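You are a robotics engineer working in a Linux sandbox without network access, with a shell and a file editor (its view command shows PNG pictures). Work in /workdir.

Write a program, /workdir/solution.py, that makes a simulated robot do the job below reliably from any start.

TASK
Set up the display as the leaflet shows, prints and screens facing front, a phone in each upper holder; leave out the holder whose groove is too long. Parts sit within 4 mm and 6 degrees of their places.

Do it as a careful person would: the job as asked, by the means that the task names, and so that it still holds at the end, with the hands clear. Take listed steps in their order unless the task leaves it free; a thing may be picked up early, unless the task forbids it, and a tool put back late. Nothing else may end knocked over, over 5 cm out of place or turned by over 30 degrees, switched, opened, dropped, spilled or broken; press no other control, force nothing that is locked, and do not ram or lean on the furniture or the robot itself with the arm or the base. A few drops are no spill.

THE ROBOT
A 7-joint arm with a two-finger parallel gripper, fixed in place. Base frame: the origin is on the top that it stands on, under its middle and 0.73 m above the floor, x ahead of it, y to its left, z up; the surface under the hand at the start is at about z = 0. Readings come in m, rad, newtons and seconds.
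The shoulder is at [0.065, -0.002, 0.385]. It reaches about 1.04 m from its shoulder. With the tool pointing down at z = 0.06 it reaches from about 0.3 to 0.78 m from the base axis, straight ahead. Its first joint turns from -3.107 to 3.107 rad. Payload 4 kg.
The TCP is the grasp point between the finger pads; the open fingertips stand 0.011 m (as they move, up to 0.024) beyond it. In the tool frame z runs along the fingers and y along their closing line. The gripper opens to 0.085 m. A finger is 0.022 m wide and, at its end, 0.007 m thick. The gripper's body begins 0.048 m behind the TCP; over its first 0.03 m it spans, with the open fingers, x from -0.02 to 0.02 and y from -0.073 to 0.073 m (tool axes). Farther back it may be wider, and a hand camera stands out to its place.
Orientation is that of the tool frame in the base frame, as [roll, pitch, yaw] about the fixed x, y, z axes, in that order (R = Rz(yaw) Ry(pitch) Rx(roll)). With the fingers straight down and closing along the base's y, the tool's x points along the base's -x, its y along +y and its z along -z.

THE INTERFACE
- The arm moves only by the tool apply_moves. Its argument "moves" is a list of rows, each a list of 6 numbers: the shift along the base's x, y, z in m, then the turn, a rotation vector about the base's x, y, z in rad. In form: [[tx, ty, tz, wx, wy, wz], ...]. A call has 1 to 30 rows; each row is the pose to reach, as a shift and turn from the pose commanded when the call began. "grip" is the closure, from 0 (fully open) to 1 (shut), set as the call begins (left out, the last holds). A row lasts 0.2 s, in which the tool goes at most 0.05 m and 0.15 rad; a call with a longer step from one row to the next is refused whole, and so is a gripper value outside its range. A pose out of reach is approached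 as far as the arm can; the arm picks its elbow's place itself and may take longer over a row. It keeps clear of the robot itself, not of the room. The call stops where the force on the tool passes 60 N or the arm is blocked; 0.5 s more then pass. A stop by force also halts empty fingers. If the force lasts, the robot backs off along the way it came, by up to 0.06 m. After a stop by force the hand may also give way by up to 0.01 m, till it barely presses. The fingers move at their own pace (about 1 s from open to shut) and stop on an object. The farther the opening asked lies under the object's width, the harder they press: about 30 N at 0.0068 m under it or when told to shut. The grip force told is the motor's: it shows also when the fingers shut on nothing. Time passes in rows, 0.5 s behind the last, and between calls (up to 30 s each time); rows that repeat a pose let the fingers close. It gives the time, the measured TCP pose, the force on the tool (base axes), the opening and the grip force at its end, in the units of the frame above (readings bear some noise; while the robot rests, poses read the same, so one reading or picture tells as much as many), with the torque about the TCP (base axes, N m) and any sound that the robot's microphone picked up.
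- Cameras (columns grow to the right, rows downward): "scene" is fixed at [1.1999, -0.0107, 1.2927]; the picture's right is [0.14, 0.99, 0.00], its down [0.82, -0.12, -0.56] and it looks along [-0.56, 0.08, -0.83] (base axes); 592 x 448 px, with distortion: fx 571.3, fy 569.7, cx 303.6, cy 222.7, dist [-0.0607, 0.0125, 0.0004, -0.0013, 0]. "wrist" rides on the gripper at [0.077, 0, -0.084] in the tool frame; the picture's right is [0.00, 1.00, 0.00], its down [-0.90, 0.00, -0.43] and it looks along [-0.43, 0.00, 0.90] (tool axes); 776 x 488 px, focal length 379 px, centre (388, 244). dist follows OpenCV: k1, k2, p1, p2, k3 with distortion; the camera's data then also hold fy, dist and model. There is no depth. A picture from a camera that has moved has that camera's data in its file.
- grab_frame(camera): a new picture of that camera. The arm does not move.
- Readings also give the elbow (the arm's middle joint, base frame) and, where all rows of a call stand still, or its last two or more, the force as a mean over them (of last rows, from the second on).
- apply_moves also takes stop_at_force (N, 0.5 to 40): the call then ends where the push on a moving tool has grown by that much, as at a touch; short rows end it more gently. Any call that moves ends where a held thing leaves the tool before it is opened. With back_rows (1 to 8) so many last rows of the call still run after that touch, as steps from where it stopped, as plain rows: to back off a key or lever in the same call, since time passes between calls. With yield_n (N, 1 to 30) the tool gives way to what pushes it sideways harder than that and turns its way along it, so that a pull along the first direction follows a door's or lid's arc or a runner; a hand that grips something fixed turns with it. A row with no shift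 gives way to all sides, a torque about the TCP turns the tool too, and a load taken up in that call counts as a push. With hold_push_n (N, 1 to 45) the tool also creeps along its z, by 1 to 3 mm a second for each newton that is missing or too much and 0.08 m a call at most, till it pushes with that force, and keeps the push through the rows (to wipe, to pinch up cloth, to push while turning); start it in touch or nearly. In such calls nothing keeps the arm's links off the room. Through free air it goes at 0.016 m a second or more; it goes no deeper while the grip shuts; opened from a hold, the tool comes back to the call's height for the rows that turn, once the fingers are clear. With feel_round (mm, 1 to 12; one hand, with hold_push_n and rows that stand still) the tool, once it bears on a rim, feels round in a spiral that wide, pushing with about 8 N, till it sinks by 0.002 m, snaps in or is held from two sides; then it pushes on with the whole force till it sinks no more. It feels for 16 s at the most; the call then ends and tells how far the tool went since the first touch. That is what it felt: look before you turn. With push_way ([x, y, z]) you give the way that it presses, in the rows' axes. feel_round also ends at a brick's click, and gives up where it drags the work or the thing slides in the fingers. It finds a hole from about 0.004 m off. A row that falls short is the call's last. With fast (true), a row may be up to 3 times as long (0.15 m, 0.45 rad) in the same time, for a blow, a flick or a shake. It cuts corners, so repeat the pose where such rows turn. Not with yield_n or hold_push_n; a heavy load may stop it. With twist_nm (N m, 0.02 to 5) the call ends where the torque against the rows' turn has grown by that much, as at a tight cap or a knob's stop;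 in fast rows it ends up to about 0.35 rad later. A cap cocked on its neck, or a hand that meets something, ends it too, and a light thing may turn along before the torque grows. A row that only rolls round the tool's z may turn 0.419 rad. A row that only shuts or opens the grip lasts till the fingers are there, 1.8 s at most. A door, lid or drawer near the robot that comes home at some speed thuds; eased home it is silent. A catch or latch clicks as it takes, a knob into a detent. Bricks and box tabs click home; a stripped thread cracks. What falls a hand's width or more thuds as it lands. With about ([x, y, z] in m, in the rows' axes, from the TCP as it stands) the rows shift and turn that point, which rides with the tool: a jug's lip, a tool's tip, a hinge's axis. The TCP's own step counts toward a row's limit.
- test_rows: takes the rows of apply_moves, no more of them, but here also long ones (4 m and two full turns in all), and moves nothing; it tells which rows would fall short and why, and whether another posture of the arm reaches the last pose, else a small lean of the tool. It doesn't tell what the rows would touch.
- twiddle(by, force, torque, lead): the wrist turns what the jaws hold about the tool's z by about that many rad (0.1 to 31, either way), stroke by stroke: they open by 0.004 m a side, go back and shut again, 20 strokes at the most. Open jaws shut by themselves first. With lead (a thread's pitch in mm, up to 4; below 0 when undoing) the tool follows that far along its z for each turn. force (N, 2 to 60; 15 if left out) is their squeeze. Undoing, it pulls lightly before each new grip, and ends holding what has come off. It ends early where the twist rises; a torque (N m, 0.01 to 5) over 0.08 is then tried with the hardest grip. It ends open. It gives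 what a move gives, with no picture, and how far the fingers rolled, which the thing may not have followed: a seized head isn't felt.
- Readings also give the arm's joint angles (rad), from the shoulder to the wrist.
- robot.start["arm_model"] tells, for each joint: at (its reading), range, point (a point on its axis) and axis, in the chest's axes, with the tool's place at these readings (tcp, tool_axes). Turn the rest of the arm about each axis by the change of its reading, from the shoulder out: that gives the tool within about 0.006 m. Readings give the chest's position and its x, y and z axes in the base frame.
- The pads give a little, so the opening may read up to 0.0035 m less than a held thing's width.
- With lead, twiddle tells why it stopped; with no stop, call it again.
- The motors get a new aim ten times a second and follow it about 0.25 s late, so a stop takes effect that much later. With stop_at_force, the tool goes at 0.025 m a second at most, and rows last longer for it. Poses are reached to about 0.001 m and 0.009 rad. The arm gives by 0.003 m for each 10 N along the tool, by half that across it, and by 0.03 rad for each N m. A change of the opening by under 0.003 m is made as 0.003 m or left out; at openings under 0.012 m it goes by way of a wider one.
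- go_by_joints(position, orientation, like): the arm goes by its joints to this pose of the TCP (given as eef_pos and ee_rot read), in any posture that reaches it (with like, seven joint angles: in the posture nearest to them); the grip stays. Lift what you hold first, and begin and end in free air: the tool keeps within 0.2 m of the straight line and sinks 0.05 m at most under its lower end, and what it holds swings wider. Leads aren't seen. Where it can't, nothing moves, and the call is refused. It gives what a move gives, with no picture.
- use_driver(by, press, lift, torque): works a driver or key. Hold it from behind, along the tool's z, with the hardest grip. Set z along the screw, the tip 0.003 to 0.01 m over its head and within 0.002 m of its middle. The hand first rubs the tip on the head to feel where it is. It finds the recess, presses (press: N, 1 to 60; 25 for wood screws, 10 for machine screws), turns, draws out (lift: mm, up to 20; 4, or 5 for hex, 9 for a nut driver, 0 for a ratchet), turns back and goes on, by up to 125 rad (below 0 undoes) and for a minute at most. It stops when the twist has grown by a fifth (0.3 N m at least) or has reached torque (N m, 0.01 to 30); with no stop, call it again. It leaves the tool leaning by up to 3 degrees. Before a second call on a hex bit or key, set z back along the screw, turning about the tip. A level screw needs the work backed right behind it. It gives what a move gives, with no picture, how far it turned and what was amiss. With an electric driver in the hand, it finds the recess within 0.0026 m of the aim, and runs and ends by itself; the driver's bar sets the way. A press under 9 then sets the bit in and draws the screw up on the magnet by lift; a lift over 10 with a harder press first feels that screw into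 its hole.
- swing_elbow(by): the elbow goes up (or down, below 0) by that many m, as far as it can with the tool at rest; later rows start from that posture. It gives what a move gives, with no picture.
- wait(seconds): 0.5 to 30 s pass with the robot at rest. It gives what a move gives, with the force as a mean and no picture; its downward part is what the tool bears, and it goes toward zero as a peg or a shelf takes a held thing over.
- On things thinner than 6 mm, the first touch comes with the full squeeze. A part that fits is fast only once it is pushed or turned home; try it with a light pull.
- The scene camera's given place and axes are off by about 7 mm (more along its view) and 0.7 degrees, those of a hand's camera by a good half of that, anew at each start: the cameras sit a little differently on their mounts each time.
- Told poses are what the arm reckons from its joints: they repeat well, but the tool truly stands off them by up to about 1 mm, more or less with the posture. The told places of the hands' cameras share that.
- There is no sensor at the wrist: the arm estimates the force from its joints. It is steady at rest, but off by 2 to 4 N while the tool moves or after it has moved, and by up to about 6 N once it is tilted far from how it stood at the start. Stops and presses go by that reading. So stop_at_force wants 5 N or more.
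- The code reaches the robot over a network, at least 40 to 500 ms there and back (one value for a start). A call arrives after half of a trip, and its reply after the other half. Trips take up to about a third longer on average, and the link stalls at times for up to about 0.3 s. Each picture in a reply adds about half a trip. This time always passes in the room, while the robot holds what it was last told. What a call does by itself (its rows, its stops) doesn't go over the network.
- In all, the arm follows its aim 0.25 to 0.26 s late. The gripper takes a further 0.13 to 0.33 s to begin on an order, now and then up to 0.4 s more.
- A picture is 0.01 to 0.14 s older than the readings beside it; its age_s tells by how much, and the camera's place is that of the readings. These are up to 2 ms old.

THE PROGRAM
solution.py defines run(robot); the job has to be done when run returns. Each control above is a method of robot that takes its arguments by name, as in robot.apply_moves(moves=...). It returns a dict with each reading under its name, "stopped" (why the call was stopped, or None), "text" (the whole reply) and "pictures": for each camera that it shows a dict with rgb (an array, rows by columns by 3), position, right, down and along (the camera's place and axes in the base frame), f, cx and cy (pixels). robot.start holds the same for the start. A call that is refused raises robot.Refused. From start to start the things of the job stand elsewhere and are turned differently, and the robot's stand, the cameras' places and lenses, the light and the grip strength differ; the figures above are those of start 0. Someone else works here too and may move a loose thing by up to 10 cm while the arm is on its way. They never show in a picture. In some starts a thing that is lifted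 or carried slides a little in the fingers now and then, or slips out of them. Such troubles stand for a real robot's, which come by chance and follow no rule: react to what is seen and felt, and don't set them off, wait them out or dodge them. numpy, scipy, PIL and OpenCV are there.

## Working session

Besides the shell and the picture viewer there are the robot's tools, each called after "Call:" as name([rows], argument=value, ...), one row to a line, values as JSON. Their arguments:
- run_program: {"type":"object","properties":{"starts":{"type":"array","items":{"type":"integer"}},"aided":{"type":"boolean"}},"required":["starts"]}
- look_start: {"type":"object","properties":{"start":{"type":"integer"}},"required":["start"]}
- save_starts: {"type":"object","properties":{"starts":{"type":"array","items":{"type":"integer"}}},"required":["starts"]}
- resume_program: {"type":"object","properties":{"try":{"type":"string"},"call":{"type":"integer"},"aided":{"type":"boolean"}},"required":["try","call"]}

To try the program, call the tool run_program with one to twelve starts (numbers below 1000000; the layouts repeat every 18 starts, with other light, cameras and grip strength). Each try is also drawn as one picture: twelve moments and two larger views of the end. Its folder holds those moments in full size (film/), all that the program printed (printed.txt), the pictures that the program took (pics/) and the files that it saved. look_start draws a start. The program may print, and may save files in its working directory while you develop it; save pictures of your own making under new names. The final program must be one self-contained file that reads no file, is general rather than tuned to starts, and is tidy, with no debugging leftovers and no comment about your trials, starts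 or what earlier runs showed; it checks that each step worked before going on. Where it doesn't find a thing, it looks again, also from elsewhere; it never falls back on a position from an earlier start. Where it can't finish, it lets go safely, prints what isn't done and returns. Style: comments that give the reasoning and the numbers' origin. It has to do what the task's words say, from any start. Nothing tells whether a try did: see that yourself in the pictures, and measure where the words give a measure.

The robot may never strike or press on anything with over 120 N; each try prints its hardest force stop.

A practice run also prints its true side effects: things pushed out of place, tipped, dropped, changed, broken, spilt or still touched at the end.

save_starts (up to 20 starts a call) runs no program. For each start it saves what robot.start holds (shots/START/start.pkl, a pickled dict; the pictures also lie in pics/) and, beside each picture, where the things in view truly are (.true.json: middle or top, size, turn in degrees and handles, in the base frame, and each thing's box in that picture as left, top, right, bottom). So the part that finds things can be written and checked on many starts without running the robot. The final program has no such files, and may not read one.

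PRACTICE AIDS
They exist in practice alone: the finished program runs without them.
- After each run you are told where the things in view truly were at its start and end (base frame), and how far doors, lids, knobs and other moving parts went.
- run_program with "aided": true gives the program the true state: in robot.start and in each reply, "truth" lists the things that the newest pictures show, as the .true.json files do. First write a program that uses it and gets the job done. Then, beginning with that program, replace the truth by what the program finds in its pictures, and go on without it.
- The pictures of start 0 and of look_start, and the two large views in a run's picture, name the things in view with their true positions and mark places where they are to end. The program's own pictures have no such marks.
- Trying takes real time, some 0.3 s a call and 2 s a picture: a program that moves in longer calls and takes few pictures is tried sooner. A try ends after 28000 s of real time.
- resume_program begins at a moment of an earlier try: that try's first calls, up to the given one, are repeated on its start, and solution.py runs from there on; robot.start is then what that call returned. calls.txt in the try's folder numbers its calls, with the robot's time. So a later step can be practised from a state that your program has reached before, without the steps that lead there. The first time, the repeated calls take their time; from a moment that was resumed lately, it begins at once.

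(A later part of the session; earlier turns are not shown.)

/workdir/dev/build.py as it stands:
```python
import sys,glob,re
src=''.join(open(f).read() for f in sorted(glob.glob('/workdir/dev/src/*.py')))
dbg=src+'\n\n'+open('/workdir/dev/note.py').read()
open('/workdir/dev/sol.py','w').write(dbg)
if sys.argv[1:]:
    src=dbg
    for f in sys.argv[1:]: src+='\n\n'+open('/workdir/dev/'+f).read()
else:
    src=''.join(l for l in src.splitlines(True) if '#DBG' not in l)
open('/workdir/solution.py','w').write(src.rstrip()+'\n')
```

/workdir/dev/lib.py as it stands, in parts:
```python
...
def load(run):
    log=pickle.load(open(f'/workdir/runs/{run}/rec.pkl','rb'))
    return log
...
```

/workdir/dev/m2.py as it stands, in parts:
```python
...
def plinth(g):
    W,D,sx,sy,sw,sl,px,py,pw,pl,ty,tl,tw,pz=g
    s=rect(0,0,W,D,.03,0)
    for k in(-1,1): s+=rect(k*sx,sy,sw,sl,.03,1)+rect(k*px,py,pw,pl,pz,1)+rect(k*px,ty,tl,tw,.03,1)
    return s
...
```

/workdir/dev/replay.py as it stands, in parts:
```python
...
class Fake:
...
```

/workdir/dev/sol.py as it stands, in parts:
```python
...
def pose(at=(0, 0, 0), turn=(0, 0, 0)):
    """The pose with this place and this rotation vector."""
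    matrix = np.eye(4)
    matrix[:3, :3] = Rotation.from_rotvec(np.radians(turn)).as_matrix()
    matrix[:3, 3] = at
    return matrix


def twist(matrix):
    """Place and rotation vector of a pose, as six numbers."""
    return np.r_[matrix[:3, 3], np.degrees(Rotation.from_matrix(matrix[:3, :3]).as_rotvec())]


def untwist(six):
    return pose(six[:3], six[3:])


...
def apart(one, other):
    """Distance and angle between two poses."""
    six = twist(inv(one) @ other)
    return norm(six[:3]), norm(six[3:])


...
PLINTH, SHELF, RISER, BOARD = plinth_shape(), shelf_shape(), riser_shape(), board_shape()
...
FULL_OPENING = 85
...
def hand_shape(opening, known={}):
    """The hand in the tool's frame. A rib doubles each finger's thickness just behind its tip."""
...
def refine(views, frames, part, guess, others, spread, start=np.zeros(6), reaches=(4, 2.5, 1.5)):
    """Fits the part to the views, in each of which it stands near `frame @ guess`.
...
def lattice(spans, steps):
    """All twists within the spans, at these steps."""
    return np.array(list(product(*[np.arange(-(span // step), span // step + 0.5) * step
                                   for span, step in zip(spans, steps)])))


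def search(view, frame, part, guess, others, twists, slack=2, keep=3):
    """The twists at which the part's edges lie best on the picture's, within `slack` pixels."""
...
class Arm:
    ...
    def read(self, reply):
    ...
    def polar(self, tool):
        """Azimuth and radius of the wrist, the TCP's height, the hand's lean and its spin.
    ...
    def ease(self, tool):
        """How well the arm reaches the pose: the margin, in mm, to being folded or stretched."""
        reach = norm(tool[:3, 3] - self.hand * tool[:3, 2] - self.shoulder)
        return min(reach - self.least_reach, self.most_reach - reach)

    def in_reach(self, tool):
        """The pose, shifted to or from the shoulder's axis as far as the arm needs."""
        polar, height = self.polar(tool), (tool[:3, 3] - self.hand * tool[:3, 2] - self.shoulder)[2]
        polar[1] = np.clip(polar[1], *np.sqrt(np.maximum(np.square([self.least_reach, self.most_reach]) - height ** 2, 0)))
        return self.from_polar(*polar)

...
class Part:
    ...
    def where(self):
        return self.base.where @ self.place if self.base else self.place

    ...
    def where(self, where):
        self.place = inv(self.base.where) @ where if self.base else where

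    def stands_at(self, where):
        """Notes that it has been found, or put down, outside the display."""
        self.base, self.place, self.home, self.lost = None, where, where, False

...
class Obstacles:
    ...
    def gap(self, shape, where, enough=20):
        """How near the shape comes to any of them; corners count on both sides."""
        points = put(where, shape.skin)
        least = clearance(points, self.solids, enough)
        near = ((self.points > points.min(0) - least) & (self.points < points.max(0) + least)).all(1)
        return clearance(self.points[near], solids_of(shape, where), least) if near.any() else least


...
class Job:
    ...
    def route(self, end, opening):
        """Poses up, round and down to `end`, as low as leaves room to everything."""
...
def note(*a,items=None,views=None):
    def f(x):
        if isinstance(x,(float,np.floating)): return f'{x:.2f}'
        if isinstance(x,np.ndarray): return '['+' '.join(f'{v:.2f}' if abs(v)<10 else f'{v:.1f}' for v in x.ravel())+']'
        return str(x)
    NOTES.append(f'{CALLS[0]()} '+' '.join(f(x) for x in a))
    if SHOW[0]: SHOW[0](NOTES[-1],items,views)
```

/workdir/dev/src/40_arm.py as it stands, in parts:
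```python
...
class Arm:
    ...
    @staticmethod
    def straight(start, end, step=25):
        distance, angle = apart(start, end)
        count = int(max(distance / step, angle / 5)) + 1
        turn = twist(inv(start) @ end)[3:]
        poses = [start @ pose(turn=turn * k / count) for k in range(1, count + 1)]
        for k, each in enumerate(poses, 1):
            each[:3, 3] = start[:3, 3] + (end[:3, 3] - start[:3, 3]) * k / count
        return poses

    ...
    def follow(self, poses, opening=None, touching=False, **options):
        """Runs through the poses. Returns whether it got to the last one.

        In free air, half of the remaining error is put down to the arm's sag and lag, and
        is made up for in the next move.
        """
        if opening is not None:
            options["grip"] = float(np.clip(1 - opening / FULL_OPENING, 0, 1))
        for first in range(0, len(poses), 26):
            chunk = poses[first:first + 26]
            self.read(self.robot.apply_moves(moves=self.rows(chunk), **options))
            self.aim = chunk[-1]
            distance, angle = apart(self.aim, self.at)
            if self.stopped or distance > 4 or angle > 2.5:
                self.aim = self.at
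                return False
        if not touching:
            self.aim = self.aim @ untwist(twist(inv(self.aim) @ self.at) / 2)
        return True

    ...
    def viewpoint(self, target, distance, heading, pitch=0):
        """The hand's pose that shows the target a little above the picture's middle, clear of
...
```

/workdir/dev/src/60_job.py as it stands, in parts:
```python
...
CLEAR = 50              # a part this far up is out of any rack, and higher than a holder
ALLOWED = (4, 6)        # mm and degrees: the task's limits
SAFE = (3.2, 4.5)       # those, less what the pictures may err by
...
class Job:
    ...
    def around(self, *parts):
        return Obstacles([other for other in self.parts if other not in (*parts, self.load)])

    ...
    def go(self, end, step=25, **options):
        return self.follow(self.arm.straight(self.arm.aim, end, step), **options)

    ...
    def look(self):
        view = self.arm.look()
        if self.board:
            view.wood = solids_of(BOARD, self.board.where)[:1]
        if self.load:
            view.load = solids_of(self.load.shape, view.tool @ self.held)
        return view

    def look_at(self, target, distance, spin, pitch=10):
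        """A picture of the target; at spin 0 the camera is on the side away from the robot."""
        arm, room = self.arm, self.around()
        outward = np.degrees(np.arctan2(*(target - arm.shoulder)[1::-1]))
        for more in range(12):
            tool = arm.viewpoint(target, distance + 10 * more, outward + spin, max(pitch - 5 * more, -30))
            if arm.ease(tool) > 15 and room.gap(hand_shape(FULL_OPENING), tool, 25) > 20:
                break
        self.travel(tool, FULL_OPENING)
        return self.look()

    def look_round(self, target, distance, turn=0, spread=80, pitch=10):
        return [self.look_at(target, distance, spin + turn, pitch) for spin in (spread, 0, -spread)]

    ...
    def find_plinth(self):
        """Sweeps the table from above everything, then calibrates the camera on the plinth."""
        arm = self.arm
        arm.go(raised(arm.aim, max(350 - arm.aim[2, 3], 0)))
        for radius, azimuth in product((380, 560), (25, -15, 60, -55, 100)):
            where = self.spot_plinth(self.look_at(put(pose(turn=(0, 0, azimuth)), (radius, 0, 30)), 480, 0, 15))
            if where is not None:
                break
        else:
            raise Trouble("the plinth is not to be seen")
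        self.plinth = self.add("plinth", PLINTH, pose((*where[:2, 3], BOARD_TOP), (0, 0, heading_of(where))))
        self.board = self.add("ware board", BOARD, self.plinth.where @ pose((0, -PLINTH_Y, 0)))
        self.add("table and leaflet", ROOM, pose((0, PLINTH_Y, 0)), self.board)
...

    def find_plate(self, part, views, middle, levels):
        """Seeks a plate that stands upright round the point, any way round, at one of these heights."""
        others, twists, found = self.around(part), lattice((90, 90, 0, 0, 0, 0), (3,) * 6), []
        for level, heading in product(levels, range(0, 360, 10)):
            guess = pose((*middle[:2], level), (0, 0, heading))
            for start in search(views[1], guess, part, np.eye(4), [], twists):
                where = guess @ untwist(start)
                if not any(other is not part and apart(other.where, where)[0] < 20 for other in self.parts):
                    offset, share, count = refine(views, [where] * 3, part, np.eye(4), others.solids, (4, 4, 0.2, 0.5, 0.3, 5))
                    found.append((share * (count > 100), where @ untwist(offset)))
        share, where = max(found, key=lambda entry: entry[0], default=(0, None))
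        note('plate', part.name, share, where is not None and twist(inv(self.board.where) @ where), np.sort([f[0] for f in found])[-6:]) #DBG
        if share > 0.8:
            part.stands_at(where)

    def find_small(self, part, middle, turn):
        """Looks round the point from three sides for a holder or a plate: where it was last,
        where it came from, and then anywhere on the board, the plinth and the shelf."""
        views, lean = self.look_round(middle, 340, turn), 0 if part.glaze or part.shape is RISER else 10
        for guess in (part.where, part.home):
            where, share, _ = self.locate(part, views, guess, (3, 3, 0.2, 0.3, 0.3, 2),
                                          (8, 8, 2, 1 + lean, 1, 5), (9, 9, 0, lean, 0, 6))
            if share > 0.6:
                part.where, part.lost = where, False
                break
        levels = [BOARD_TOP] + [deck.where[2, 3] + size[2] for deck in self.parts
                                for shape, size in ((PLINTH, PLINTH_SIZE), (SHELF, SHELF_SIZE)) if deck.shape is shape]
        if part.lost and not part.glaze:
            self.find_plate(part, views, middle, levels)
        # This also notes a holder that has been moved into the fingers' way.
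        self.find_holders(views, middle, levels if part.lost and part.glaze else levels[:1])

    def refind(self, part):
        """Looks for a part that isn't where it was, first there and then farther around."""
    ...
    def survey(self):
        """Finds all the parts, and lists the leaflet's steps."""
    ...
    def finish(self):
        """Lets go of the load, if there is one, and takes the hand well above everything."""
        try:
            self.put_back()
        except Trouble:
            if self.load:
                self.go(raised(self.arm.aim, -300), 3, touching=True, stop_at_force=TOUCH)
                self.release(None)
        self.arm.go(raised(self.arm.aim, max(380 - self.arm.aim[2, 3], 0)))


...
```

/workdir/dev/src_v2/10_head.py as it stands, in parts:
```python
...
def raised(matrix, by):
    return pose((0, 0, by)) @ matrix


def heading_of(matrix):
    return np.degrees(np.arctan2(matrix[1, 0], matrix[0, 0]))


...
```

View /tmp/a.png

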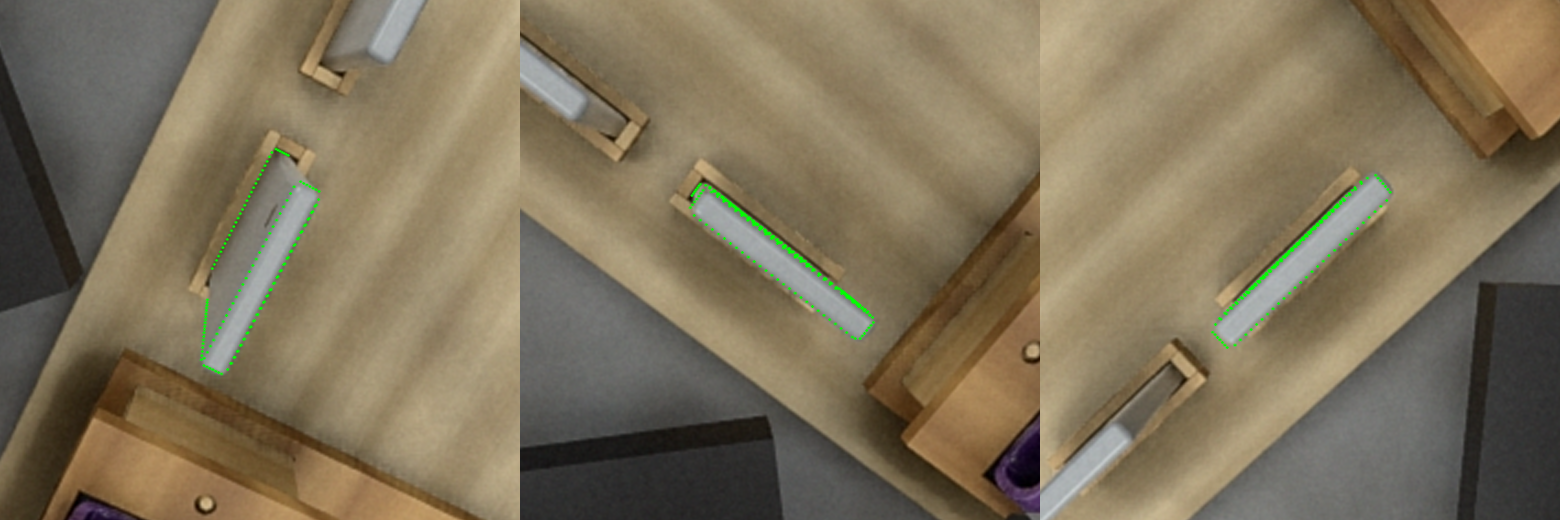

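```bash
cd /workdir/dev; python3 - <<'E'
p='src/60_job.py'; s=open(p).read()
def rep(a,b,n=1):
    global s
    assert s.count(a)==n,(a,s.count(a))
    s=s.replace(a,b)
rep('''        views, lean = self.look_round(middle, 340, turn), 0 if part.glaze or part.shape is RISER else 10
''','''        views = self.look_round(middle, 340, turn, pitch=10 if part.glaze else -10)     # aslant, to see a print
        lean = 0 if part.glaze or part.shape is RISER else 10
''')
open(p,'w').write(s)
E
cat > exp7.py <<'E'
def _run(robot):
    job=Job(robot); job.find_plinth(); job.survey()
    rng=np.random.default_rng(int(job.plinth.where[0,3]*100)%1000)
    for k in (0,3,8,11,12,13):
        part=job.steps[k].part; true=part.where; t=rng.uniform(0,6.28); d=rng.uniform(40,90)
        part.where=pose((d*np.cos(t),d*np.sin(t),0))@true@pose(turn=(0,0,40)); part.home=part.where; part.lost=True
        try: job.refind(part)
        except GiveUp as e: print(e)
        print(part.name,round(d),twist(inv(true)@part.where).round(1))
        part.where=true; part.lost=False
E
python3 build.py hook.py exp7.py
```

```text
(no output)
```

Call:
run_program(starts=[20])

```text
start 20: the program ran to its end; ended at 159 s after 43 calls; force stops 0; side effects: none; picture: runs/031_start20/film.png
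truly, at the start (base frame, m): display riser middle [0.489, -0.048, 0.057], turned 135.0 degrees; display riser middle [0.448, -0.007, 0.057], turned 135.0 degrees; display shelf middle [0.64, -0.057, 0.029], turned -135.0 degrees; green sign middle [0.537, 0.038, 0.062], turned 135.0 degrees; dummy phone middle [0.129, 0.291, 0.085], turned 135.0 degrees; yellow phone holder middle [0.232, 0.345, 0.033], turned -125.0 degrees; yellow name tile middle [0.661, 0.106, 0.027], turned 135.0 degrees; dummy phone middle [0.047, 0.373, 0.085], turned 135.0 degrees; purple phone holder middle [0.244, 0.492, 0.033], turned 45.0 degrees; purple name tile middle [0.608, 0.159, 0.027], turned 135.0 degrees; white phone holder middle [0.307, 0.428, 0.033], turned 45.0 degrees; white name tile middle [0.619, 0.063, 0.027], turned 135.0 degrees; red phone holder middle [0.098, 0.465, 0.032], turned -20.0 degrees; red name tile middle [0.566, 0.116, 0.027], turned 135.0 degrees; display leaflet middle [0.392, -0.28, 0.133], turned 143.0 degrees
truly, at the end (base frame, m): display riser middle [0.489, -0.048, 0.057], turned 135.0 degrees; display riser middle [0.448, -0.007, 0.057], turned 135.0 degrees; display shelf middle [0.64, -0.057, 0.029], turned -135.0 degrees; green sign middle [0.537, 0.038, 0.062], turned 135.0 degrees; dummy phone middle [0.129, 0.291, 0.085], turned 135.0 degrees; yellow phone holder middle [0.232, 0.345, 0.033], turned -125.0 degrees; yellow name tile middle [0.661, 0.106, 0.027], turned 135.0 degrees; dummy phone middle [0.047, 0.373, 0.085], turned 135.0 degrees; purple phone holder middle [0.244, 0.492, 0.033], turned 45.0 degrees; purple name tile middle [0.608, 0.159, 0.027], turned 135.0 degrees; white phone holder middle [0.307, 0.428,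 0.033], turned 45.0 degrees; white name tile middle [0.619, 0.063, 0.027], turned 135.0 degrees; red phone holder middle [0.098, 0.465, 0.032], turned -20.0 degrees; red name tile middle [0.566, 0.116, 0.027], turned 135.0 degrees; display ware board middle [0.38, 0.203, 0.021], turned 135.0 degrees; display plinth middle [0.365, 0.189, 0.021], turned 135.0 degrees
riser 52 [-1.   0.1 -0.2 -0.1  0.3 -0.2]
sign 81 [-1.3  0.3  0.1  0.1 -0.   0.1]
ad(self.robot.apply_moves(moves=self.rows(chunk), **options))
              ~~~~~~~~~~~~~~~~~~~~~~^^^^^^^^^^^^^^^^^^^^^^^^^^^^^^^^^^^
  File "solution.py", line 1650, in call
    try: r=getattr(s._r,name)(**kw)
           ~~~~~~~~~~~~~~~~~~^^^^^^
           ~~~~~~~~~~~~^^
Refused: row 24 steps farther than a row can; nothing moved
```

```bash
cd /workdir/dev; cat > t25.py <<'E'
from replay import *
f=Fake(load('031_start20')); sol.CALLS[0]=lambda:f.i
exec(open('exp7.py').read(),sol.__dict__)
orig=Job.travel
def travel(self,end,opening=None):
    if f.i>=41:
        a=self.arm; print(f.i,'from',a.polar(a.aim),a.ease(a.aim),'to',a.polar(end),a.ease(end))
        ps=[a.in_reach(t) for t in self.route(end,85)]+[end]
        print([tuple(np.round(apart(p,q)).astype(int).tolist()) for p,q in zip([a.aim]+ps,ps)])
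    return orig(self,end,opening)
Job.travel=travel
try: sol._run(f)
except (End,f.Refused) as e: print(e)
E
python3 t25.py; grep plate ../runs/031_start20/notes.txt
```

```text
riser 52 [-1.   0.1 -0.2 -0.1  0.3 -0.2]
sign 81 [-1.3  0.3  0.1  0.1 -0.   0.1]
42 from [ 16.88 672.8  259.73  -9.4    3.35  70.48] 26.850949873655736 to [   7.19 1012.03  302.96   -0.08   30.      0.15] -305.7673241765958
[(9, 4), (6, 4), (8, 4), (8, 4), (8, 4), (7, 4), (7, 4), (7, 4), (7, 4), (7, 4), (7, 4), (7, 4), (7, 4), (7, 4), (7, 4), (7, 4), (6, 4), (6, 4), (6, 4), (6, 4), (6, 4), (6, 4), (6, 4), (313, 0)]
row 24 steps farther than a row can; nothing moved
32 plate riser 0.96 [-198.0 100.1 -0.15 -0.06 0.30 -0.16] [0.59 0.59 0.96 0.96 0.96 0.96]
39 plate sign 0.95 [-228.8 5.35 0.15 0.07 -0.04 0.09] [0.60 0.78 0.78 0.91 0.94 0.95]
```

```bash
cd /workdir/dev; python3 - <<'E'
p='src/60_job.py'; s=open(p).read()
def rep(a,b,n=1):
    global s
    assert s.count(a)==n,(a,s.count(a))
    s=s.replace(a,b)
a=s.index('        for more in range(12):'); b=s.index('        return self.look()\n\n    def look_round')
s=s[:a]+'''        # Near the robot the hand has to stand off and lean out; far from it, it has to lean in.
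        ways = [(10 * k, max(pitch - 5 * k, -30)) for k in range(12)] + [(0, pitch + 5 * k) for k in range(1, 9)]
        tools = [arm.viewpoint(target, distance + more, outward + spin, lean) for more, lean in ways]
        easiest = max(tools, key=arm.ease)
        good = (tool for tool in tools if arm.ease(tool) > 15 and room.gap(hand_shape(FULL_OPENING), tool, 25) > 20)
        self.travel(next(good, arm.in_reach(at_least(easiest, HIGH))), FULL_OPENING)
'''+s[b:]
rep("        arm.go(raised(arm.aim, max(350 - arm.aim[2, 3], 0)))\n","        arm.go(at_least(arm.aim, HIGH))\n")
rep("self.arm.go(raised(self.arm.aim, max(380 - self.arm.aim[2, 3], 0)))","self.arm.go(at_least(self.arm.aim, HIGH))")
rep("ALLOWED = (4, 6) ","HIGH = 350              # this high, the hand is over the finished display (250) and the leaflet (280)\nALLOWED = (4, 6) ")
open(p,'w').write(s)
p='src/10_head.py'; s=open(p).read()
rep('''def heading_of(matrix):''','''def at_least(matrix, height):
    return raised(matrix, max(height - matrix[2, 3], 0))


def heading_of(matrix):''')
open(p,'w').write(s)
p='src/40_arm.py'; s=open(p).read()
rep('''    def straight(start, end, step=25):
        distance, angle = apart(start, end)
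        count = int(max(distance / step, angle / 5)) + 1
''','''    def straight(start, end, step=25, angle_step=5):
        distance, angle = apart(start, end)
        count = int(max(distance / step, angle / angle_step)) + 1
''')
rep('''        for first in range(0, len(poses), 26):
''','''        # A row may be 50 mm and 8.6 degrees long.
        poses = [each for pair in zip([self.aim] + poses, poses) for each in self.straight(*pair, 48, 8)]
        for first in range(0, len(poses), 26):
''')
open(p,'w').write(s)
E
sed -i 's/for k in (0,3,8,11,12,13)/for k in (8,11,12,13,9)/' exp7.py; python3 build.py hook.py exp7.py
```

```text
(no output)
```

Call:
run_program(starts=[20], aided=true)

```text
start 20: the program ran to its end; ended at 335 s after 74 calls; force stops 0; side effects: none; picture: runs/032_start20/film.png
truly, at the start (base frame, m): display riser middle [0.489, -0.048, 0.057], turned 135.0 degrees; display riser middle [0.448, -0.007, 0.057], turned 135.0 degrees; display shelf middle [0.64, -0.057, 0.029], turned -135.0 degrees; green sign middle [0.537, 0.038, 0.062], turned 135.0 degrees; dummy phone middle [0.129, 0.291, 0.085], turned 135.0 degrees; yellow phone holder middle [0.232, 0.345, 0.033], turned -125.0 degrees; yellow name tile middle [0.661, 0.106, 0.027], turned 135.0 degrees; dummy phone middle [0.047, 0.373, 0.085], turned 135.0 degrees; purple phone holder middle [0.244, 0.492, 0.033], turned 45.0 degrees; purple name tile middle [0.608, 0.159, 0.027], turned 135.0 degrees; white phone holder middle [0.307, 0.428, 0.033], turned 45.0 degrees; white name tile middle [0.619, 0.063, 0.027], turned 135.0 degrees; red phone holder middle [0.098, 0.465, 0.032], turned -20.0 degrees; red name tile middle [0.566, 0.116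, 0.027], turned 135.0 degrees; display leaflet middle [0.392, -0.28, 0.133], turned 143.0 degrees
truly, at the end (base frame, m): display riser middle [0.489, -0.048, 0.057], turned 135.0 degrees; display riser middle [0.448, -0.007, 0.057], turned 135.0 degrees; display shelf middle [0.64, -0.057, 0.029], turned -135.0 degrees; green sign middle [0.537, 0.038, 0.062], turned 135.0 degrees; dummy phone middle [0.129, 0.291, 0.085], turned 135.0 degrees; yellow phone holder middle [0.232, 0.345, 0.033], turned -125.0 degrees; yellow name tile middle [0.661, 0.106, 0.027], turned 135.0 degrees; dummy phone middle [0.047, 0.373, 0.085], turned 135.0 degrees; purple phone holder middle [0.244, 0.492, 0.033], turned 45.0 degrees; purple name tile middle [0.608, 0.159, 0.027], turned 135.0 degrees; white phone holder middle [0.307, 0.428, 0.033], turned 45.0 degrees; white name tile middle [0.619, 0.063, 0.027], turned 135.0 degrees; red phone holder middle [0.098, 0.465, 0.032], turned -20.0 degrees; red name tile middle [0.566, 0.116, 0.027], turned 135.0 degrees; display plinth middle [0.365, 0.189, 0.021], turned 135.0 degrees; display ware board middle [0.38, 0.203, 0.021], turned 135.0 degrees
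yellow name tile 52 [-1.   0.   0.  -0.3  0.  -0.2]
red name tile 81 [-1.2 -0.3  0.1 -0.3  0.1  1.2]
phone 45 [ 0.1  1.1 -0.4  0.3  0.1  0.4]
phone 69 [  -0.1    1.6   -0.3   -0.5    0.2 -179.5]
purple name tile 54 [-0.9 -0.2 -0.  -0.3  0.  -0.2]
```

```bash
cd /workdir/dev; python3 - <<'E'
p='src/60_job.py'; s=open(p).read()
def rep(a,b,n=1):
    global s
    assert s.count(a)==n,(a,s.count(a))
    s=s.replace(a,b)
a=s.index('        others, twists, found = self.around(part), lattice((90'); b=s.index('    def find_small(')
s=s[:a]+'''        others, twists, found = self.around(part).solids, lattice((90, 90, 0, 0, 0, 0), (3,) * 6), []
        for level, heading in product(levels, range(0, 360, 10)):
            guess = pose((*middle[:2], level), (0, 0, heading))
            for start in search(views[1], guess, part, np.eye(4), [], twists):
                for where in (guess @ untwist(start), guess @ untwist(start) @ pose(turn=(0, 0, 180))):
                    if not any(other is not part and apart(other.where, where)[0] < 20 for other in self.parts):
                        offset, share, count = refine(views, [where] * len(views), part, np.eye(4), others,
                                                      (4, 4, 0.2, 0.5, 0.3, 5))
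                        # Back to front its outline fits as well; then fewer edges agree, or more don't.
                        found.append(((share - 0.6) * count, share, where @ untwist(offset)))
        score, share, where = max(found, key=lambda entry: entry[0], default=(0, 0, None))
        note('plate', part.name, share, where is not None and twist(inv(self.board.where) @ where), np.sort([f[0] for f in found])[-6:]) #DBG
        if score > 20 and share > 0.75:
            part.stands_at(where)

'''+s[b:]
open(p,'w').write(s)
E
python3 build.py hook.py exp7.py; grep plate ../runs/032_start20/notes.txt; cat > t26.py <<'E'
from replay import *
f=Fake(load('032_start20')); sol.CALLS[0]=lambda:f.i
exec(open('exp7.py').read(),sol.__dict__)
sol.SHOW[0]=lambda t,i,v: 'plate' in t and print(t)
try: sol._run(f)
except (End,f.Refused) as e: print(e)
E
time python3 t26.py
```

```text
32 plate yellow name tile 0.90 [-268.5 -130.0 0.03 -0.26 0.02 -0.17] [0.70 0.86 0.87 0.87 0.90 0.90]
39 plate red name tile 0.89 [-193.7 -70.3 0.06 -0.29 0.09 1.18] [0.61 0.78 0.81 0.85 0.88 0.89]
46 plate phone 0.83 [240.1 116.1 -0.36 0.26 0.12 0.42] [0.58 0.60 0.71 0.72 0.82 0.83]
53 plate phone 0.60 [355.3 113.8 -0.08 -0.47 -0.05 -0.55] [0.46 0.46 0.54 0.56 0.57 0.60]
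60 plate phone 0.75 [355.4 115.9 -0.34 0.09 -0.10 -0.15] [0.42 0.44 0.45 0.46 0.64 0.75]
67 plate phone 0.87 [354.9 116.6 -0.34 -0.53 0.19 -179.5] [0.83 0.84 0.85 0.86 0.87 0.87]
74 plate purple name tile 0.97 [-193.4 -130.2 -0.04 -0.25 0.04 -0.23] [0.52 0.52 0.53 0.54 0.60 0.97]
32 plate yellow name tile 0.97 [-268.5 -130.0 0.03 -0.28 0.03 -0.34] [40.1 53.6 53.6 54.2 54.2 65.0]
yellow name tile 52 [-1.   0.   0.  -0.3  0.  -0.3]
39 plate red name tile 0.89 [-193.7 -70.3 0.06 -0.29 0.09 1.18] [43.6 43.6 51.7 51.7 53.6 53.6]
red name tile 81 [-1.2 -0.3  0.1 -0.3  0.1  1.2]
46 plate phone 0.83 [240.1 116.1 -0.36 0.26 0.12 0.42] [41.3 41.3 73.5 73.5 77.4 77.4]
phone 45 [ 0.1  1.1 -0.4  0.3  0.1  0.4]
53 plate phone 0.61 [357.8 115.2 0.04 -0.51 -0.23 179.2] [-8.17 -7.17 -7.17 -3.37 -0.02 2.26]
60 plate phone 0.75 [355.4 115.9 -0.34 0.09 -0.10 -0.15] [-38.8 -33.1 8.97 8.97 42.4 42.4]
67 plate phone 0.87 [354.9 116.6 -0.34 -0.53 0.19 -179.5] [78.7 78.7 78.7 80.0 90.2 90.3]
phone 69 [  -0.1    1.6   -0.3   -0.5    0.2 -179.5]
74 plate purple name tile 0.97 [-193.4 -130.2 -0.04 -0.25 0.04 -0.23] [8.40 10.5 19.5 28.5 59.7 59.7]
purple name tile 54 [-0.9 -0.2 -0.  -0.3  0.  -0.2]
real	4m58.135s
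user	4m57.337s
sys	0m2.304s
```

```bash
cd /workdir/dev; python3 - <<'E'
p='src/60_job.py'; s=open(p).read()
a=s.index('    def find_plate('); b=s.index('    def find_small(')
s=s[:a]+'''    def find_plate(self, part, views, middle, levels):
        """Seeks a plate that stands upright round the point, at one of these heights. Its outline
        would fit back to front as well, so it is taken to be turned by less than a right angle."""
        others, twists, found = self.around(part).solids, lattice((90, 90, 0, 0, 0, 0), (3,) * 6), []
        for level, turn in product(levels, range(-80, 81, 10)):
            guess = pose((*middle[:2], level), (0, 0, heading_of(part.where) + turn))
            for start in search(views[1], guess, part, np.eye(4), [], twists):
                where = guess @ untwist(start)
                if not any(other is not part and apart(other.where, where)[0] < 20 for other in self.parts):
                    offset, share, count = refine(views, [where] * len(views), part, np.eye(4), others,
                                                  (4, 4, 0.2, 0.5, 0.3, 5))
                    found.append((share * (count > 100), where @ untwist(offset)))
        share, where = max(found, key=lambda entry: entry[0], default=(0, None))
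        note('plate', part.name, share, where is not None and twist(inv(self.board.where) @ where), np.sort([f[0] for f in found])[-6:]) #DBG
        if share > 0.75:
            part.stands_at(where)

'''+s[b:]
open(p,'w').write(s)
E
python3 build.py hook.py; grep -n "PHONE_RACKS\|TILE_RACKS" src/20_shapes.py | head -3
```

```text
102:TILE_RACKS = [(-267.5, -70), (-192.5, -70), (-267.5, -130), (-192.5, -130)]
103:PHONE_RACKS = [(240, 115), (355, 115)]
158:                         (TILE_RACKS, (63, 20, 8)), (PHONE_RACKS, (86, 25, 30))):
```

Call:
run_program(starts=[41,45,53,51,37,50], aided=true)

```text
start 41: the program ran to its end; ended at 623 s after 346 calls; force stops 0; side effects: none; picture: runs/033_start41/film.png
truly, at the start (base frame, m): display riser middle [0.212, -0.28, 0.057], turned 90.0 degrees; display riser middle [0.212, -0.222, 0.057], turned 90.0 degrees; display shelf middle [0.312, -0.393, 0.029], turned 180.0 degrees; green sign middle [0.307, -0.253, 0.062], turned 90.0 degrees; dummy phone middle [0.197, 0.215, 0.085], turned 90.0 degrees; yellow name tile middle [0.442, -0.293, 0.027], turned 90.0 degrees; dummy phone middle [0.197, 0.33, 0.085], turned 90.0 degrees; purple phone holder middle [0.42, 0.275, 0.033], turned 0.0 degrees; purple name tile middle [0.442, -0.218, 0.027], turned 90.0 degrees; white phone holder middle [0.42, 0.185, 0.033], turned 0.0 degrees; white name tile middle [0.382, -0.293, 0.027], turned 90.0 degrees; red phone holder middle [0.304, 0.376, 0.032], turned -92.0 degrees; red name tile middle [0.382, -0.218, 0.027], turned 90.0 degrees; display plinth middle [0.292, -0.025, 0.021], turned 90.0 degrees; display ware board middle [0.312, -0.025, 0.021], turned 90.0 degrees
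truly, at the end (base frame, m): display riser middle [0.229, -0.16, 0.061], turned 90.0 degrees; display riser middle [0.229, 0.11, 0.061], turned 90.0 degrees; display shelf middle [0.229, -0.026, 0.112], turned 90.0 degrees; green sign middle [0.229, -0.026, 0.165], turned 90.0 degrees; dummy phone middle [0.202, -0.113, 0.179], turned 90.0 degrees; yellow phone holder middle [0.216, -0.113, 0.125], turned 0.0 degrees; yellow name tile middle [0.275, -0.111, 0.114], turned 90.0 degrees; dummy phone middle [0.201, 0.059, 0.179], turned 90.0 degrees; purple phone holder middle [0.217, 0.06, 0.125], turned 0.0 degrees; purple name tile middle [0.275, 0.058, 0.114], turned 89.0 degrees; white phone holder middle [0.343, -0.085, 0.048], turned 0.0 degrees; white name tile middle [0.4, -0.085, 0.037], turned 90.0 degrees; red phone holder middle [0.342, 0.034, 0.047], turned 0.0 degrees; red name tile middle [0.4, 0.035, 0.037], turned 90.0 degrees; display plinth middle [0.292, -0.025, 0.021], turned 90.0 degrees; display ware board middle [0.312, -0.025, 0.021], turned 90.0 degrees
The display is set up.

start 45: the program ran to its end; ended at 696 s after 350 calls; force stops 0; side effects: none; picture: runs/033_start45/film.png
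truly, at the start (base frame, m): display riser middle [0.212, -0.38, 0.057], turned 90.0 degrees; display riser middle [0.212, -0.322, 0.057], turned 90.0 degrees; display shelf middle [0.357, -0.55, 0.029], turned 169.0 degrees; green sign middle [0.307, -0.353, 0.062], turned 90.0 degrees; dummy phone middle [0.197, 0.115, 0.085], turned 90.0 degrees; yellow phone holder middle [0.31, 0.085, 0.033], turned 0.0 degrees; yellow name tile middle [0.442, -0.393, 0.027], turned 90.0 degrees; dummy phone middle [0.197, 0.23, 0.085], turned 90.0 degrees; purple phone holder middle [0.388, 0.179, 0.033], turned 102.0 degrees; purple name tile middle [0.442, -0.318, 0.027], turned 90.0 degrees; white phone holder middle [0.42, 0.085, 0.033], turned 0.0 degrees; white name tile middle [0.382, -0.393, 0.027], turned 90.0 degrees; red phone holder middle [0.31, 0.265, 0.032], turned 0.0 degrees; red name tile middle [0.382, -0.318, 0.027], turned 90.0 degrees; display plinth middle [0.292, -0.125, 0.021], turned 90.0 degrees; display ware board middle [0.312, -0.125, 0.021], turned 90.0 degrees
truly, at the end (base frame, m): display riser middle [0.229, -0.26, 0.061], turned 90.0 degrees; display shelf middle [0.229, -0.126, 0.112], turned 90.0 degrees; green sign middle [0.23, -0.127, 0.165], turned 90.0 degrees; dummy phone middle [0.203, -0.212, 0.179], turned 90.0 degrees; yellow phone holder middle [0.217, -0.213, 0.125], turned 0.0 degrees; yellow name tile middle [0.276, -0.212, 0.114], turned 90.0 degrees; dummy phone middle [0.201, -0.042, 0.179], turned 90.0 degrees; purple phone holder middle [0.216, -0.041, 0.125], turned 0.0 degrees; purple name tile middle [0.276, -0.042, 0.114], turned 90.0 degrees; white phone holder middle [0.343, -0.186, 0.048], turned -1.0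 degrees; white name tile middle [0.4, -0.186, 0.037], turned 90.0 degrees; red phone holder middle [0.342, -0.066, 0.047], turned 0.0 degrees; red name tile middle [0.4, -0.065, 0.037], turned 90.0 degrees; display plinth middle [0.292, -0.125, 0.021], turned 90.0 degrees; display ware board middle [0.312, -0.125, 0.021], turned 90.0 degrees
The display is set up.

start 53: the program ran to its end; ended at 1381 s after 539 calls; force stops 0; side effects: none; picture: runs/033_start53/film.png
truly, at the start (base frame, m): display riser middle [0.212, -0.38, 0.057], turned 90.0 degrees; display riser middle [0.212, -0.322, 0.057], turned 90.0 degrees; display shelf middle [0.312, -0.493, 0.029], turned 180.0 degrees; green sign middle [0.307, -0.353, 0.062], turned 90.0 degrees; dummy phone middle [0.197, 0.115, 0.085], turned 90.0 degrees; yellow phone holder middle [0.31, 0.085, 0.033], turned 0.0 degrees; yellow name tile middle [0.442, -0.393, 0.027], turned 90.0 degrees; dummy phone middle [0.197, 0.23, 0.085], turned 90.0 degrees; purple phone holder middle [0.42, 0.175, 0.033], turned 0.0 degrees; purple name tile middle [0.442, -0.318, 0.027], turned 90.0 degrees; white phone holder middle [0.42, 0.085, 0.033], turned 0.0 degrees; white name tile middle [0.382, -0.393, 0.027], turned 90.0 degrees; red phone holder middle [0.31, 0.265, 0.032], turned 0.0 degrees; red name tile middle [0.382, -0.318, 0.027], turned 90.0 degrees; display plinth middle [0.292, -0.125, 0.021], turned 90.0 degrees; display ware board middle [0.312, -0.125, 0.021], turned 90.0 degrees
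truly, at the end (base frame, m): display riser middle [0.229, 0.01, 0.061], turned 90.0 degrees; display shelf middle [0.23, -0.126, 0.112], turned 90.0 degrees; green sign middle [0.23, -0.125, 0.165], turned 90.0 degrees; dummy phone middle [0.197, 0.115, 0.085], turned 90.0 degrees; yellow phone holder middle [0.218, -0.213, 0.125], turned 0.0 degrees; yellow name tile middle [0.276, -0.211, 0.114], turned 90.0 degrees; dummy phone middle [0.197, 0.23, 0.085], turned 90.0 degrees; purple phone holder middle [0.217, -0.042, 0.125], turned 0.0 degrees; purple name tile middle [0.276, -0.041, 0.114], turned 90.0 degrees; white phone holder middle [0.343, -0.186, 0.048], turned -1.0 degrees; white name tile middle [0.401, -0.185, 0.037], turned 90.0 degrees; red phone holder middle [0.342, -0.065, 0.047], turned 0.0 degrees; red name tile middle [0.401, -0.066, 0.037], turned 90.0 degrees; display plinth middle [0.292, -0.125, 0.021], turned 90.0 degrees; display ware board middle [0.312, -0.125, 0.021], turned 90.0 degrees
purple holder: it slipped out of the fingers
purple holder: it slipped out of the fingers
purple holder: no grasp takes it to its place
purple holder: no grasp takes it to its place
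purple holder: no grasp takes it to its place
purple holder: no grasp takes it to its place
purple holder: no grasp takes it to its place
purple holder: no grasp takes it to its place
purple holder: no grasp takes it to its place
purple holder: no grasp takes it to its place
purple holder: no grasp takes it to its place
purple holder: no grasp takes it to its place
purple holder: no grasp takes it to its place
purple holder: no grasp takes it to its place
purple holder: no grasp takes it to its place
purple holder: no grasp takes it to its place
purple holder: no grasp takes it to its place
purple holder: no grasp takes it to its place
purple holder: no grasp takes it to its place
purple holder: no grasp takes it to its place
purple holder: no grasp takes it to its place
purple holder: no grasp takes it to its place
purple holder: no grasp takes it to its place
Stopped: the purple holder does not get to its place
Not in place: purple holder, phone, phone.

start 51: the program ran to its end; ended at 916 s after 454 calls; force stops 0; side effects: none; picture: runs/033_start51/film.png
truly, at the start (base frame, m): display riser middle [0.212, -0.28, 0.057], turned 90.0 degrees; display riser middle [0.212, -0.222, 0.057], turned 90.0 degrees; display shelf middle [0.362, -0.472, 0.028], turned -180.0 degrees; green sign middle [0.307, -0.253, 0.062], turned 90.0 degrees; dummy phone middle [0.197, 0.215, 0.085], turned 90.0 degrees; yellow phone holder middle [0.297, 0.199, 0.033], turned -119.0 degrees; yellow name tile middle [0.442, -0.293, 0.027], turned 90.0 degrees; dummy phone middle [0.197, 0.33, 0.085], turned 90.0 degrees; purple phone holder middle [0.42, 0.275, 0.033], turned 0.0 degrees; purple name tile middle [0.442, -0.218, 0.027], turned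 90.0 degrees; white phone holder middle [0.42, 0.185, 0.033], turned 0.0 degrees; white name tile middle [0.382, -0.293, 0.027], turned 90.0 degrees; red phone holder middle [0.31, 0.365, 0.032], turned 0.0 degrees; red name tile middle [0.382, -0.218, 0.027], turned 90.0 degrees; display plinth middle [0.292, -0.025, 0.021], turned 90.0 degrees; display ware board middle [0.312, -0.025, 0.021], turned 90.0 degrees
truly, at the end (base frame, m): display riser middle [0.229, -0.16, 0.061], turned 90.0 degrees; display riser middle [0.229, 0.11, 0.061], turned 90.0 degrees; display shelf middle [0.229, -0.025, 0.112], turned 90.0 degrees; green sign middle [0.229, -0.026, 0.165], turned 90.0 degrees; dummy phone middle [0.202, -0.11, 0.179], turned 90.0 degrees; yellow phone holder middle [0.216, -0.111, 0.125], turned 0.0 degrees; yellow name tile middle [0.276, -0.11, 0.114], turned 90.0 degrees; dummy phone middle [0.201, 0.06, 0.179], turned 89.0 degrees; purple phone holder middle [0.217, 0.061, 0.125], turned -1.0 degrees; purple name tile middle [0.276, 0.06, 0.114], turned 90.0 degrees; white phone holder middle [0.342, -0.084, 0.048], turned 1.0 degrees; white name tile middle [0.401, -0.085, 0.037], turned 90.0 degrees; red phone holder middle [0.343, 0.035, 0.047], turned -1.0 degrees; red name tile middle [0.401, 0.035, 0.037], turned 90.0 degrees; display plinth middle [0.292, -0.025, 0.021], turned 90.0 degrees; display ware board middle [0.312, -0.025, 0.021], turned 90.0 degrees
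The display is set up.

start 37: the program ran to its end; ended at 707 s after 346 calls; force stops 0; side effects: none; picture: runs/033_start37/film.png
truly, at the start (base frame, m): display riser middle [0.383, -0.013, 0.057], turned 135.0 degrees; display riser middle [0.342, 0.028, 0.057], turned 135.0 degrees; display shelf middle [0.534, -0.022, 0.029], turned -135.0 degrees; green sign middle [0.431, 0.074, 0.062], turned 135.0 degrees; dummy phone middle [0.022, 0.327, 0.085], turned 135.0 degrees; yellow phone holder middle [0.124, 0.385, 0.033], turned 45.0 degrees; yellow name tile middle [0.555, 0.141, 0.027], turned 135.0 degrees; dummy phone middle [-0.059, 0.408, 0.085], turned 135.0 degrees; purple phone holder middle [0.138, 0.527, 0.033], turned 45.0 degrees; purple name tile middle [0.502, 0.194, 0.027], turned 135.0 degrees; white phone holder middle [0.201, 0.463, 0.033], turned 45.0 degrees; white name tile middle [0.513, 0.098, 0.027], turned 135.0 degrees; red phone holder middle [-0.004, 0.513, 0.032], turned 45.0 degrees; red name tile middle [0.46, 0.152, 0.027], turned 135.0 degrees; display plinth middle [0.259, 0.224, 0.021], turned 135.0 degrees; display ware board middle [0.274, 0.238, 0.021], turned 135.0 degrees
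truly, at the end (base frame, m): display riser middle [0.328, 0.102, 0.061], turned 135.0 degrees; display riser middle [0.136, 0.293, 0.061], turned 135.0 degrees; display shelf middle [0.232, 0.198, 0.112], turned 135.0 degrees; green sign middle [0.232, 0.197, 0.165], turned 135.0 degrees; dummy phone middle [0.275, 0.119, 0.179], turned 135.0 degrees; yellow phone holder middle [0.285, 0.128, 0.125], turned 44.0 degrees; yellow name tile middle [0.325, 0.171, 0.114], turned 135.0 degrees; dummy phone middle [0.153, 0.236, 0.179], turned 136.0 degrees; purple phone holder middle [0.163, 0.248, 0.125], turned 46.0 degrees; purple name tile middle [0.205, 0.291, 0.114], turned 135.0 degrees; white phone holder middle [0.356, 0.236, 0.048], turned 44.0 degrees; white name tile middle [0.396, 0.276, 0.037], turned 135.0 degrees; red phone holder middle [0.269, 0.32, 0.047], turned 45.0 degrees; red name tile middle [0.311, 0.361, 0.037], turned 135.0 degrees; display plinth middle [0.277, 0.242, 0.021], turned 135.0 degrees; display ware board middle [0.274, 0.239, 0.021], turned 135.0 degrees
The display is set up.

start 50: the program ran to its end; ended at 714 s after 385 calls; force stops 0; side effects: none; picture: runs/033_start50/film.png
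truly, at the start (base frame, m): display riser middle [0.383, -0.013, 0.057], turned 135.0 degrees; display riser middle [0.342, 0.028, 0.057], turned 135.0 degrees; display shelf middle [0.534, -0.022, 0.029], turned -135.0 degrees; green sign middle [0.431, 0.074, 0.062], turned 135.0 degrees; dummy phone middle [0.022, 0.327, 0.085], turned 135.0 degrees; yellow phone holder middle [0.113, 0.396, 0.033], turned 160.0 degrees; yellow name tile middle [0.555, 0.141, 0.027], turned 135.0 degrees; dummy phone middle [-0.059, 0.408, 0.085], turned 135.0 degrees; purple phone holder middle [0.138, 0.527, 0.033], turned 45.0 degrees; purple name tile middle [0.502, 0.194, 0.027], turned 135.0 degrees; white phone holder middle [0.201, 0.463, 0.033], turned 45.0 degrees; white name tile middle [0.513, 0.098, 0.027], turned 135.0 degrees; red phone holder middle [-0.004, 0.513, 0.032], turned 45.0 degrees; red name tile middle [0.46, 0.152, 0.027], turned 135.0 degrees; long yellow phone holder middle [0.072, 0.588, 0.033], turned 45.0 degrees; display plinth middle [0.259, 0.224, 0.021], turned 135.0 degrees
truly, at the end (base frame, m): display riser middle [0.326, 0.1, 0.061], turned 135.0 degrees; display riser middle [0.135, 0.291, 0.061], turned 135.0 degrees; display shelf middle [0.232, 0.196, 0.112], turned 135.0 degrees; green sign middle [0.232, 0.196, 0.165], turned 135.0 degrees; dummy phone middle [0.274, 0.117, 0.179], turned 135.0 degrees; yellow phone holder middle [0.285, 0.127, 0.125], turned 45.0 degrees; yellow name tile middle [0.325, 0.168, 0.114], turned 135.0 degrees; dummy phone middle [0.152, 0.236, 0.179], turned 135.0 degrees; purple phone holder middle [0.163, 0.247, 0.125], turned 45.0 degrees; purple name tile middle [0.204, 0.289, 0.114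], turned 135.0 degrees; white phone holder middle [0.354, 0.234, 0.048], turned 45.0 degrees; white name tile middle [0.394, 0.275, 0.037], turned 135.0 degrees; red phone holder middle [0.268, 0.317, 0.047], turned 45.0 degrees; red name tile middle [0.309, 0.359, 0.037], turned 135.0 degrees; display plinth middle [0.275, 0.24, 0.021], turned 135.0 degrees; display ware board middle [0.274, 0.239, 0.021], turned 135.0 degrees
The display is set up.
```

```bash
cd /workdir/dev; python3 verdict.py 033_start41 033_start45 033_start51 033_start37 033_start50; python3 events.py 033_start53; grep "purple holder\|holder purple\|restage\|TROUBLE\|STOP\|SOUND" ../runs/033_start53/notes.txt | cut -c1-160 | head -60
```

```text
== 033_start41 347 yellow phone holder [-3.   0.5  0. ] yaw 0 tilt 0; dummy phone [-3. -0.  0.] yaw 0 tilt 20
== 033_start45 351 green sign [-2.  -1.5  0. ] yaw 0 tilt 0; yellow phone holder [-3.  -0.5  0. ] yaw 0 tilt 0; yellow name tile [-2.  -1.5  0. ] yaw 0 tilt 0; purple name tile [-2.  -1.5  0. ] yaw 0 tilt 0
    71 LOW ELBOW [-60.1 75.2 -12.6 43.2 23.7 74.5 35.5]
    72 LOW ELBOW [-60.1 75.0 -12.7 43.3 23.7 74.6 35.5]
    73 LOW ELBOW [-60.1 75.0 -12.7 43.3 23.7 74.6 35.5]
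    151 LOW ELBOW [-48.7 85.1 -55.1 129.8 108.0 20.5 9.28]
    152 LOW ELBOW [-48.7 85.0 -55.1 129.8 108.0 20.5 9.28]
    153 LOW ELBOW [-48.7 85.0 -55.1 129.8 108.0 20.5 9.28]
    154 LOW ELBOW [-48.2 75.4 -57.4 132.3 95.2 16.5 14.6]
== 033_start51 455 all within 2.4 mm / 2 deg
== 033_start37 347 dummy phone [-1.6  1.9  0. ] yaw 1 tilt 21
== 033_start50 386 yellow phone holder [-2.  -2.7  0. ] yaw 0 tilt 0; dummy phone [-1.3 -2.3  0. ] yaw 0 tilt 20
== 033_start53 540
  138 IN HAND purple phone holder [-122.7   15.1  112.4] w 63.6 z 33.0 tilt 0 0
  176 IN HAND purple phone holder [-113.2    7.5   88.9] w 65.2 z 33.0 tilt 0 0
25 holder purple True 0.73 0.98 [299.8 -128.4 0.21 -0.01 0.02 0.01] [11606, 10772, 10772, 8899, 8113, 8113]
127 restage purple holder 14.55 11.55 None
127 grasp purple holder 14.55 [20.7 -0.73 27.4] -176.65 40.17
131 fit purple holder [-0.19 0.19 -0.21 0.06 -0.05 0.14] 0.95 168
137 held purple holder [-1.40 0.63 0.12 -0.17 0.02 -0.09] 0.93 175
138 STOP stopped in row 5: the held thing left the tool; the commanded pose is now the measured one
139 TROUBLE purple holder it slipped out of the fingers
147 fit purple holder [0.11 -1.94 -0.00 0.00 -0.02 0.49] 0.05 270
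147 fit purple holder [0.00 0.00 0.00 0.00 0.00 0.00] 0 0
147 holder purple True 0.94 0.95 [323.7 -100.9 -0.44 -0.00 0.03 10.5] [7815, 7548, 7548, 6484, 6420, 6420]
147 holder purple True 0.82 0.68 [323.4 -102.2 17.6 0.00 0.05 10.9] [7328, 7314, 7323, 5855, 5876, 5877]
147 holder purple True 0.31 0.21 [320.7 -111.6 94.3 -0.06 -0.00 -167.4] [3781, 3584, 3584, 1980, 2040, 1807]
147 restage purple holder 17.29 13.33 [300.0 -57.4 0.00 -0.00 0.00 180.0]
147 grasp purple holder 2.05 [-0.00 -0.60 25.6] 180.00 4.00
149 fit purple holder [1.01 0.21 0.01 0.35 0.14 0.17] 0.91 172
155 held purple holder [-0.26 0.54 0.56 -0.35 0.27 0.03] 0.86 215
159 held purple holder [0.20 0.10 -0.13 -0.32 0.23 -0.07] 0.91 216
166 grasp purple holder 13.33 [20.7 -0.73 27.4] -176.65 40.17
169 fit purple holder [-0.95 0.41 -0.18 0.10 -0.02 0.90] 0.90 169
175 held purple holder [-0.19 0.61 0.11 -0.13 -0.00 -0.05] 0.92 175
176 STOP stopped in row 4: the held thing left the tool; the commanded pose is now the measured one
177 TROUBLE purple holder it slipped out of the fingers
183 fit purple holder [-0.86 1.46 -0.01 -0.01 -0.02 2.89] 0.07 273
183 fit purple holder [3.48 10.7 0.26 -0.07 0.03 16.6] 0.23 203
183 holder purple True 0.88 0.93 [269.9 -95.4 -0.43 0.02 0.01 -163.3] [8014, 7752, 7752, 6599, 6372, 6372]
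183 holder purple True 0.77 0.61 [271.1 -95.3 17.6 -0.03 -0.02 -163.3] [7551, 7437, 7435, 6092, 6027, 5842]
183 holder purple True 0.38 0.20 [266.3 -98.4 94.4 -0.01 0.03 -76.2] [5213, 5108, 5108, 5066, 5070, 5070]
183 restage purple holder 13.80 10.80 None
183 grasp purple holder 13.80 [8.75 -0.73 27.4] -176.65 40.17
187 fit purple holder [-0.40 0.51 -0.30 0.06 0.08 0.79] 0.90 157
193 held purple holder [-0.48 0.56 0.49 -0.22 0.04 0.38] 0.86 184
198 held purple holder [-0.03 0.17 -0.04 -0.13 0.16 -0.02] 0.90 184
200 held purple holder [-0.01 -0.00 -0.04 -0.07 0.06 -0.01] 0.90 183
208 fit purple holder [1.14 -2.22 0.03 0.00 0.00 -0.45] 0.91 122
208 rests purple holder [1.14 -2.22 0.03 0.00 0.00 -0.45] [2.50 0.45]
208 grasp purple holder 17.30 [20.7 -0.73 27.4] -176.65 40.17
210 fit purple holder [0.30 0.00 0.04 0.09 0.06 -0.08] 0.90 120
219 fit purple holder [-1.16 0.47 0.06 0.00 0.00 0.44] 0.91 122
219 rests purple holder [-1.16 0.47 0.06 0.00 0.00 0.44] [1.26 0.44]
365 fit purple holder [-1.96 -0.03 2.78 1.26 1.08 1.62] 0.85 217
365 rests purple holder [-1.96 -0.03 2.78 1.26 1.08 1.62] [3.22 2.32]
365 TROUBLE purple holder no grasp takes it to its place
373 fit purple holder [0.35 0.27 0.02 -0.26 -0.21 -1.42] 0.88 252
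373 TROUBLE purple holder no grasp takes it to its place
381 fit purple holder [0.02 -0.01 0.01 -0.22 -0.10 0.09] 0.85 256
381 TROUBLE purple holder no grasp takes it to its place
389 fit purple holder [0.11 -0.04 0.04 -0.20 -0.20 -0.14] 0.82 257
396 fit purple holder [-2.04 -0.38 3.15 0.58 1.35 1.41] 0.85 216
396 rests purple holder [-2.04 -0.38 3.15 0.58 1.35 1.41] [3.55 2.04]
396 TROUBLE purple holder no grasp takes it to its place
404 fit purple holder [0.46 0.59 -0.03 -0.17 -0.28 -1.03] 0.87 255
404 TROUBLE purple holder no grasp takes it to its place
412 fit purple holder [0.35 -0.28 -0.03 -0.17 -0.30 -0.15] 0.84 266
412 TROUBLE purple holder no grasp takes it to its place
420 fit purple holder [-0.15 0.06 -0.07 -0.12 -0.19 -0.03] 0.80 268
420 TROUBLE purple holder no grasp takes it to its place
428 fit purple holder [0.19 -0.01 -0.01 -0.16 -0.05 0.02] 0.82 267
428 TROUBLE purple holder no grasp takes it to its place
436 fit purple holder [-0.11 -0.13 -0.06 -0.12 -0.11 -0.02] 0.81 267
436 TROUBLE purple holder no grasp takes it to its place
```

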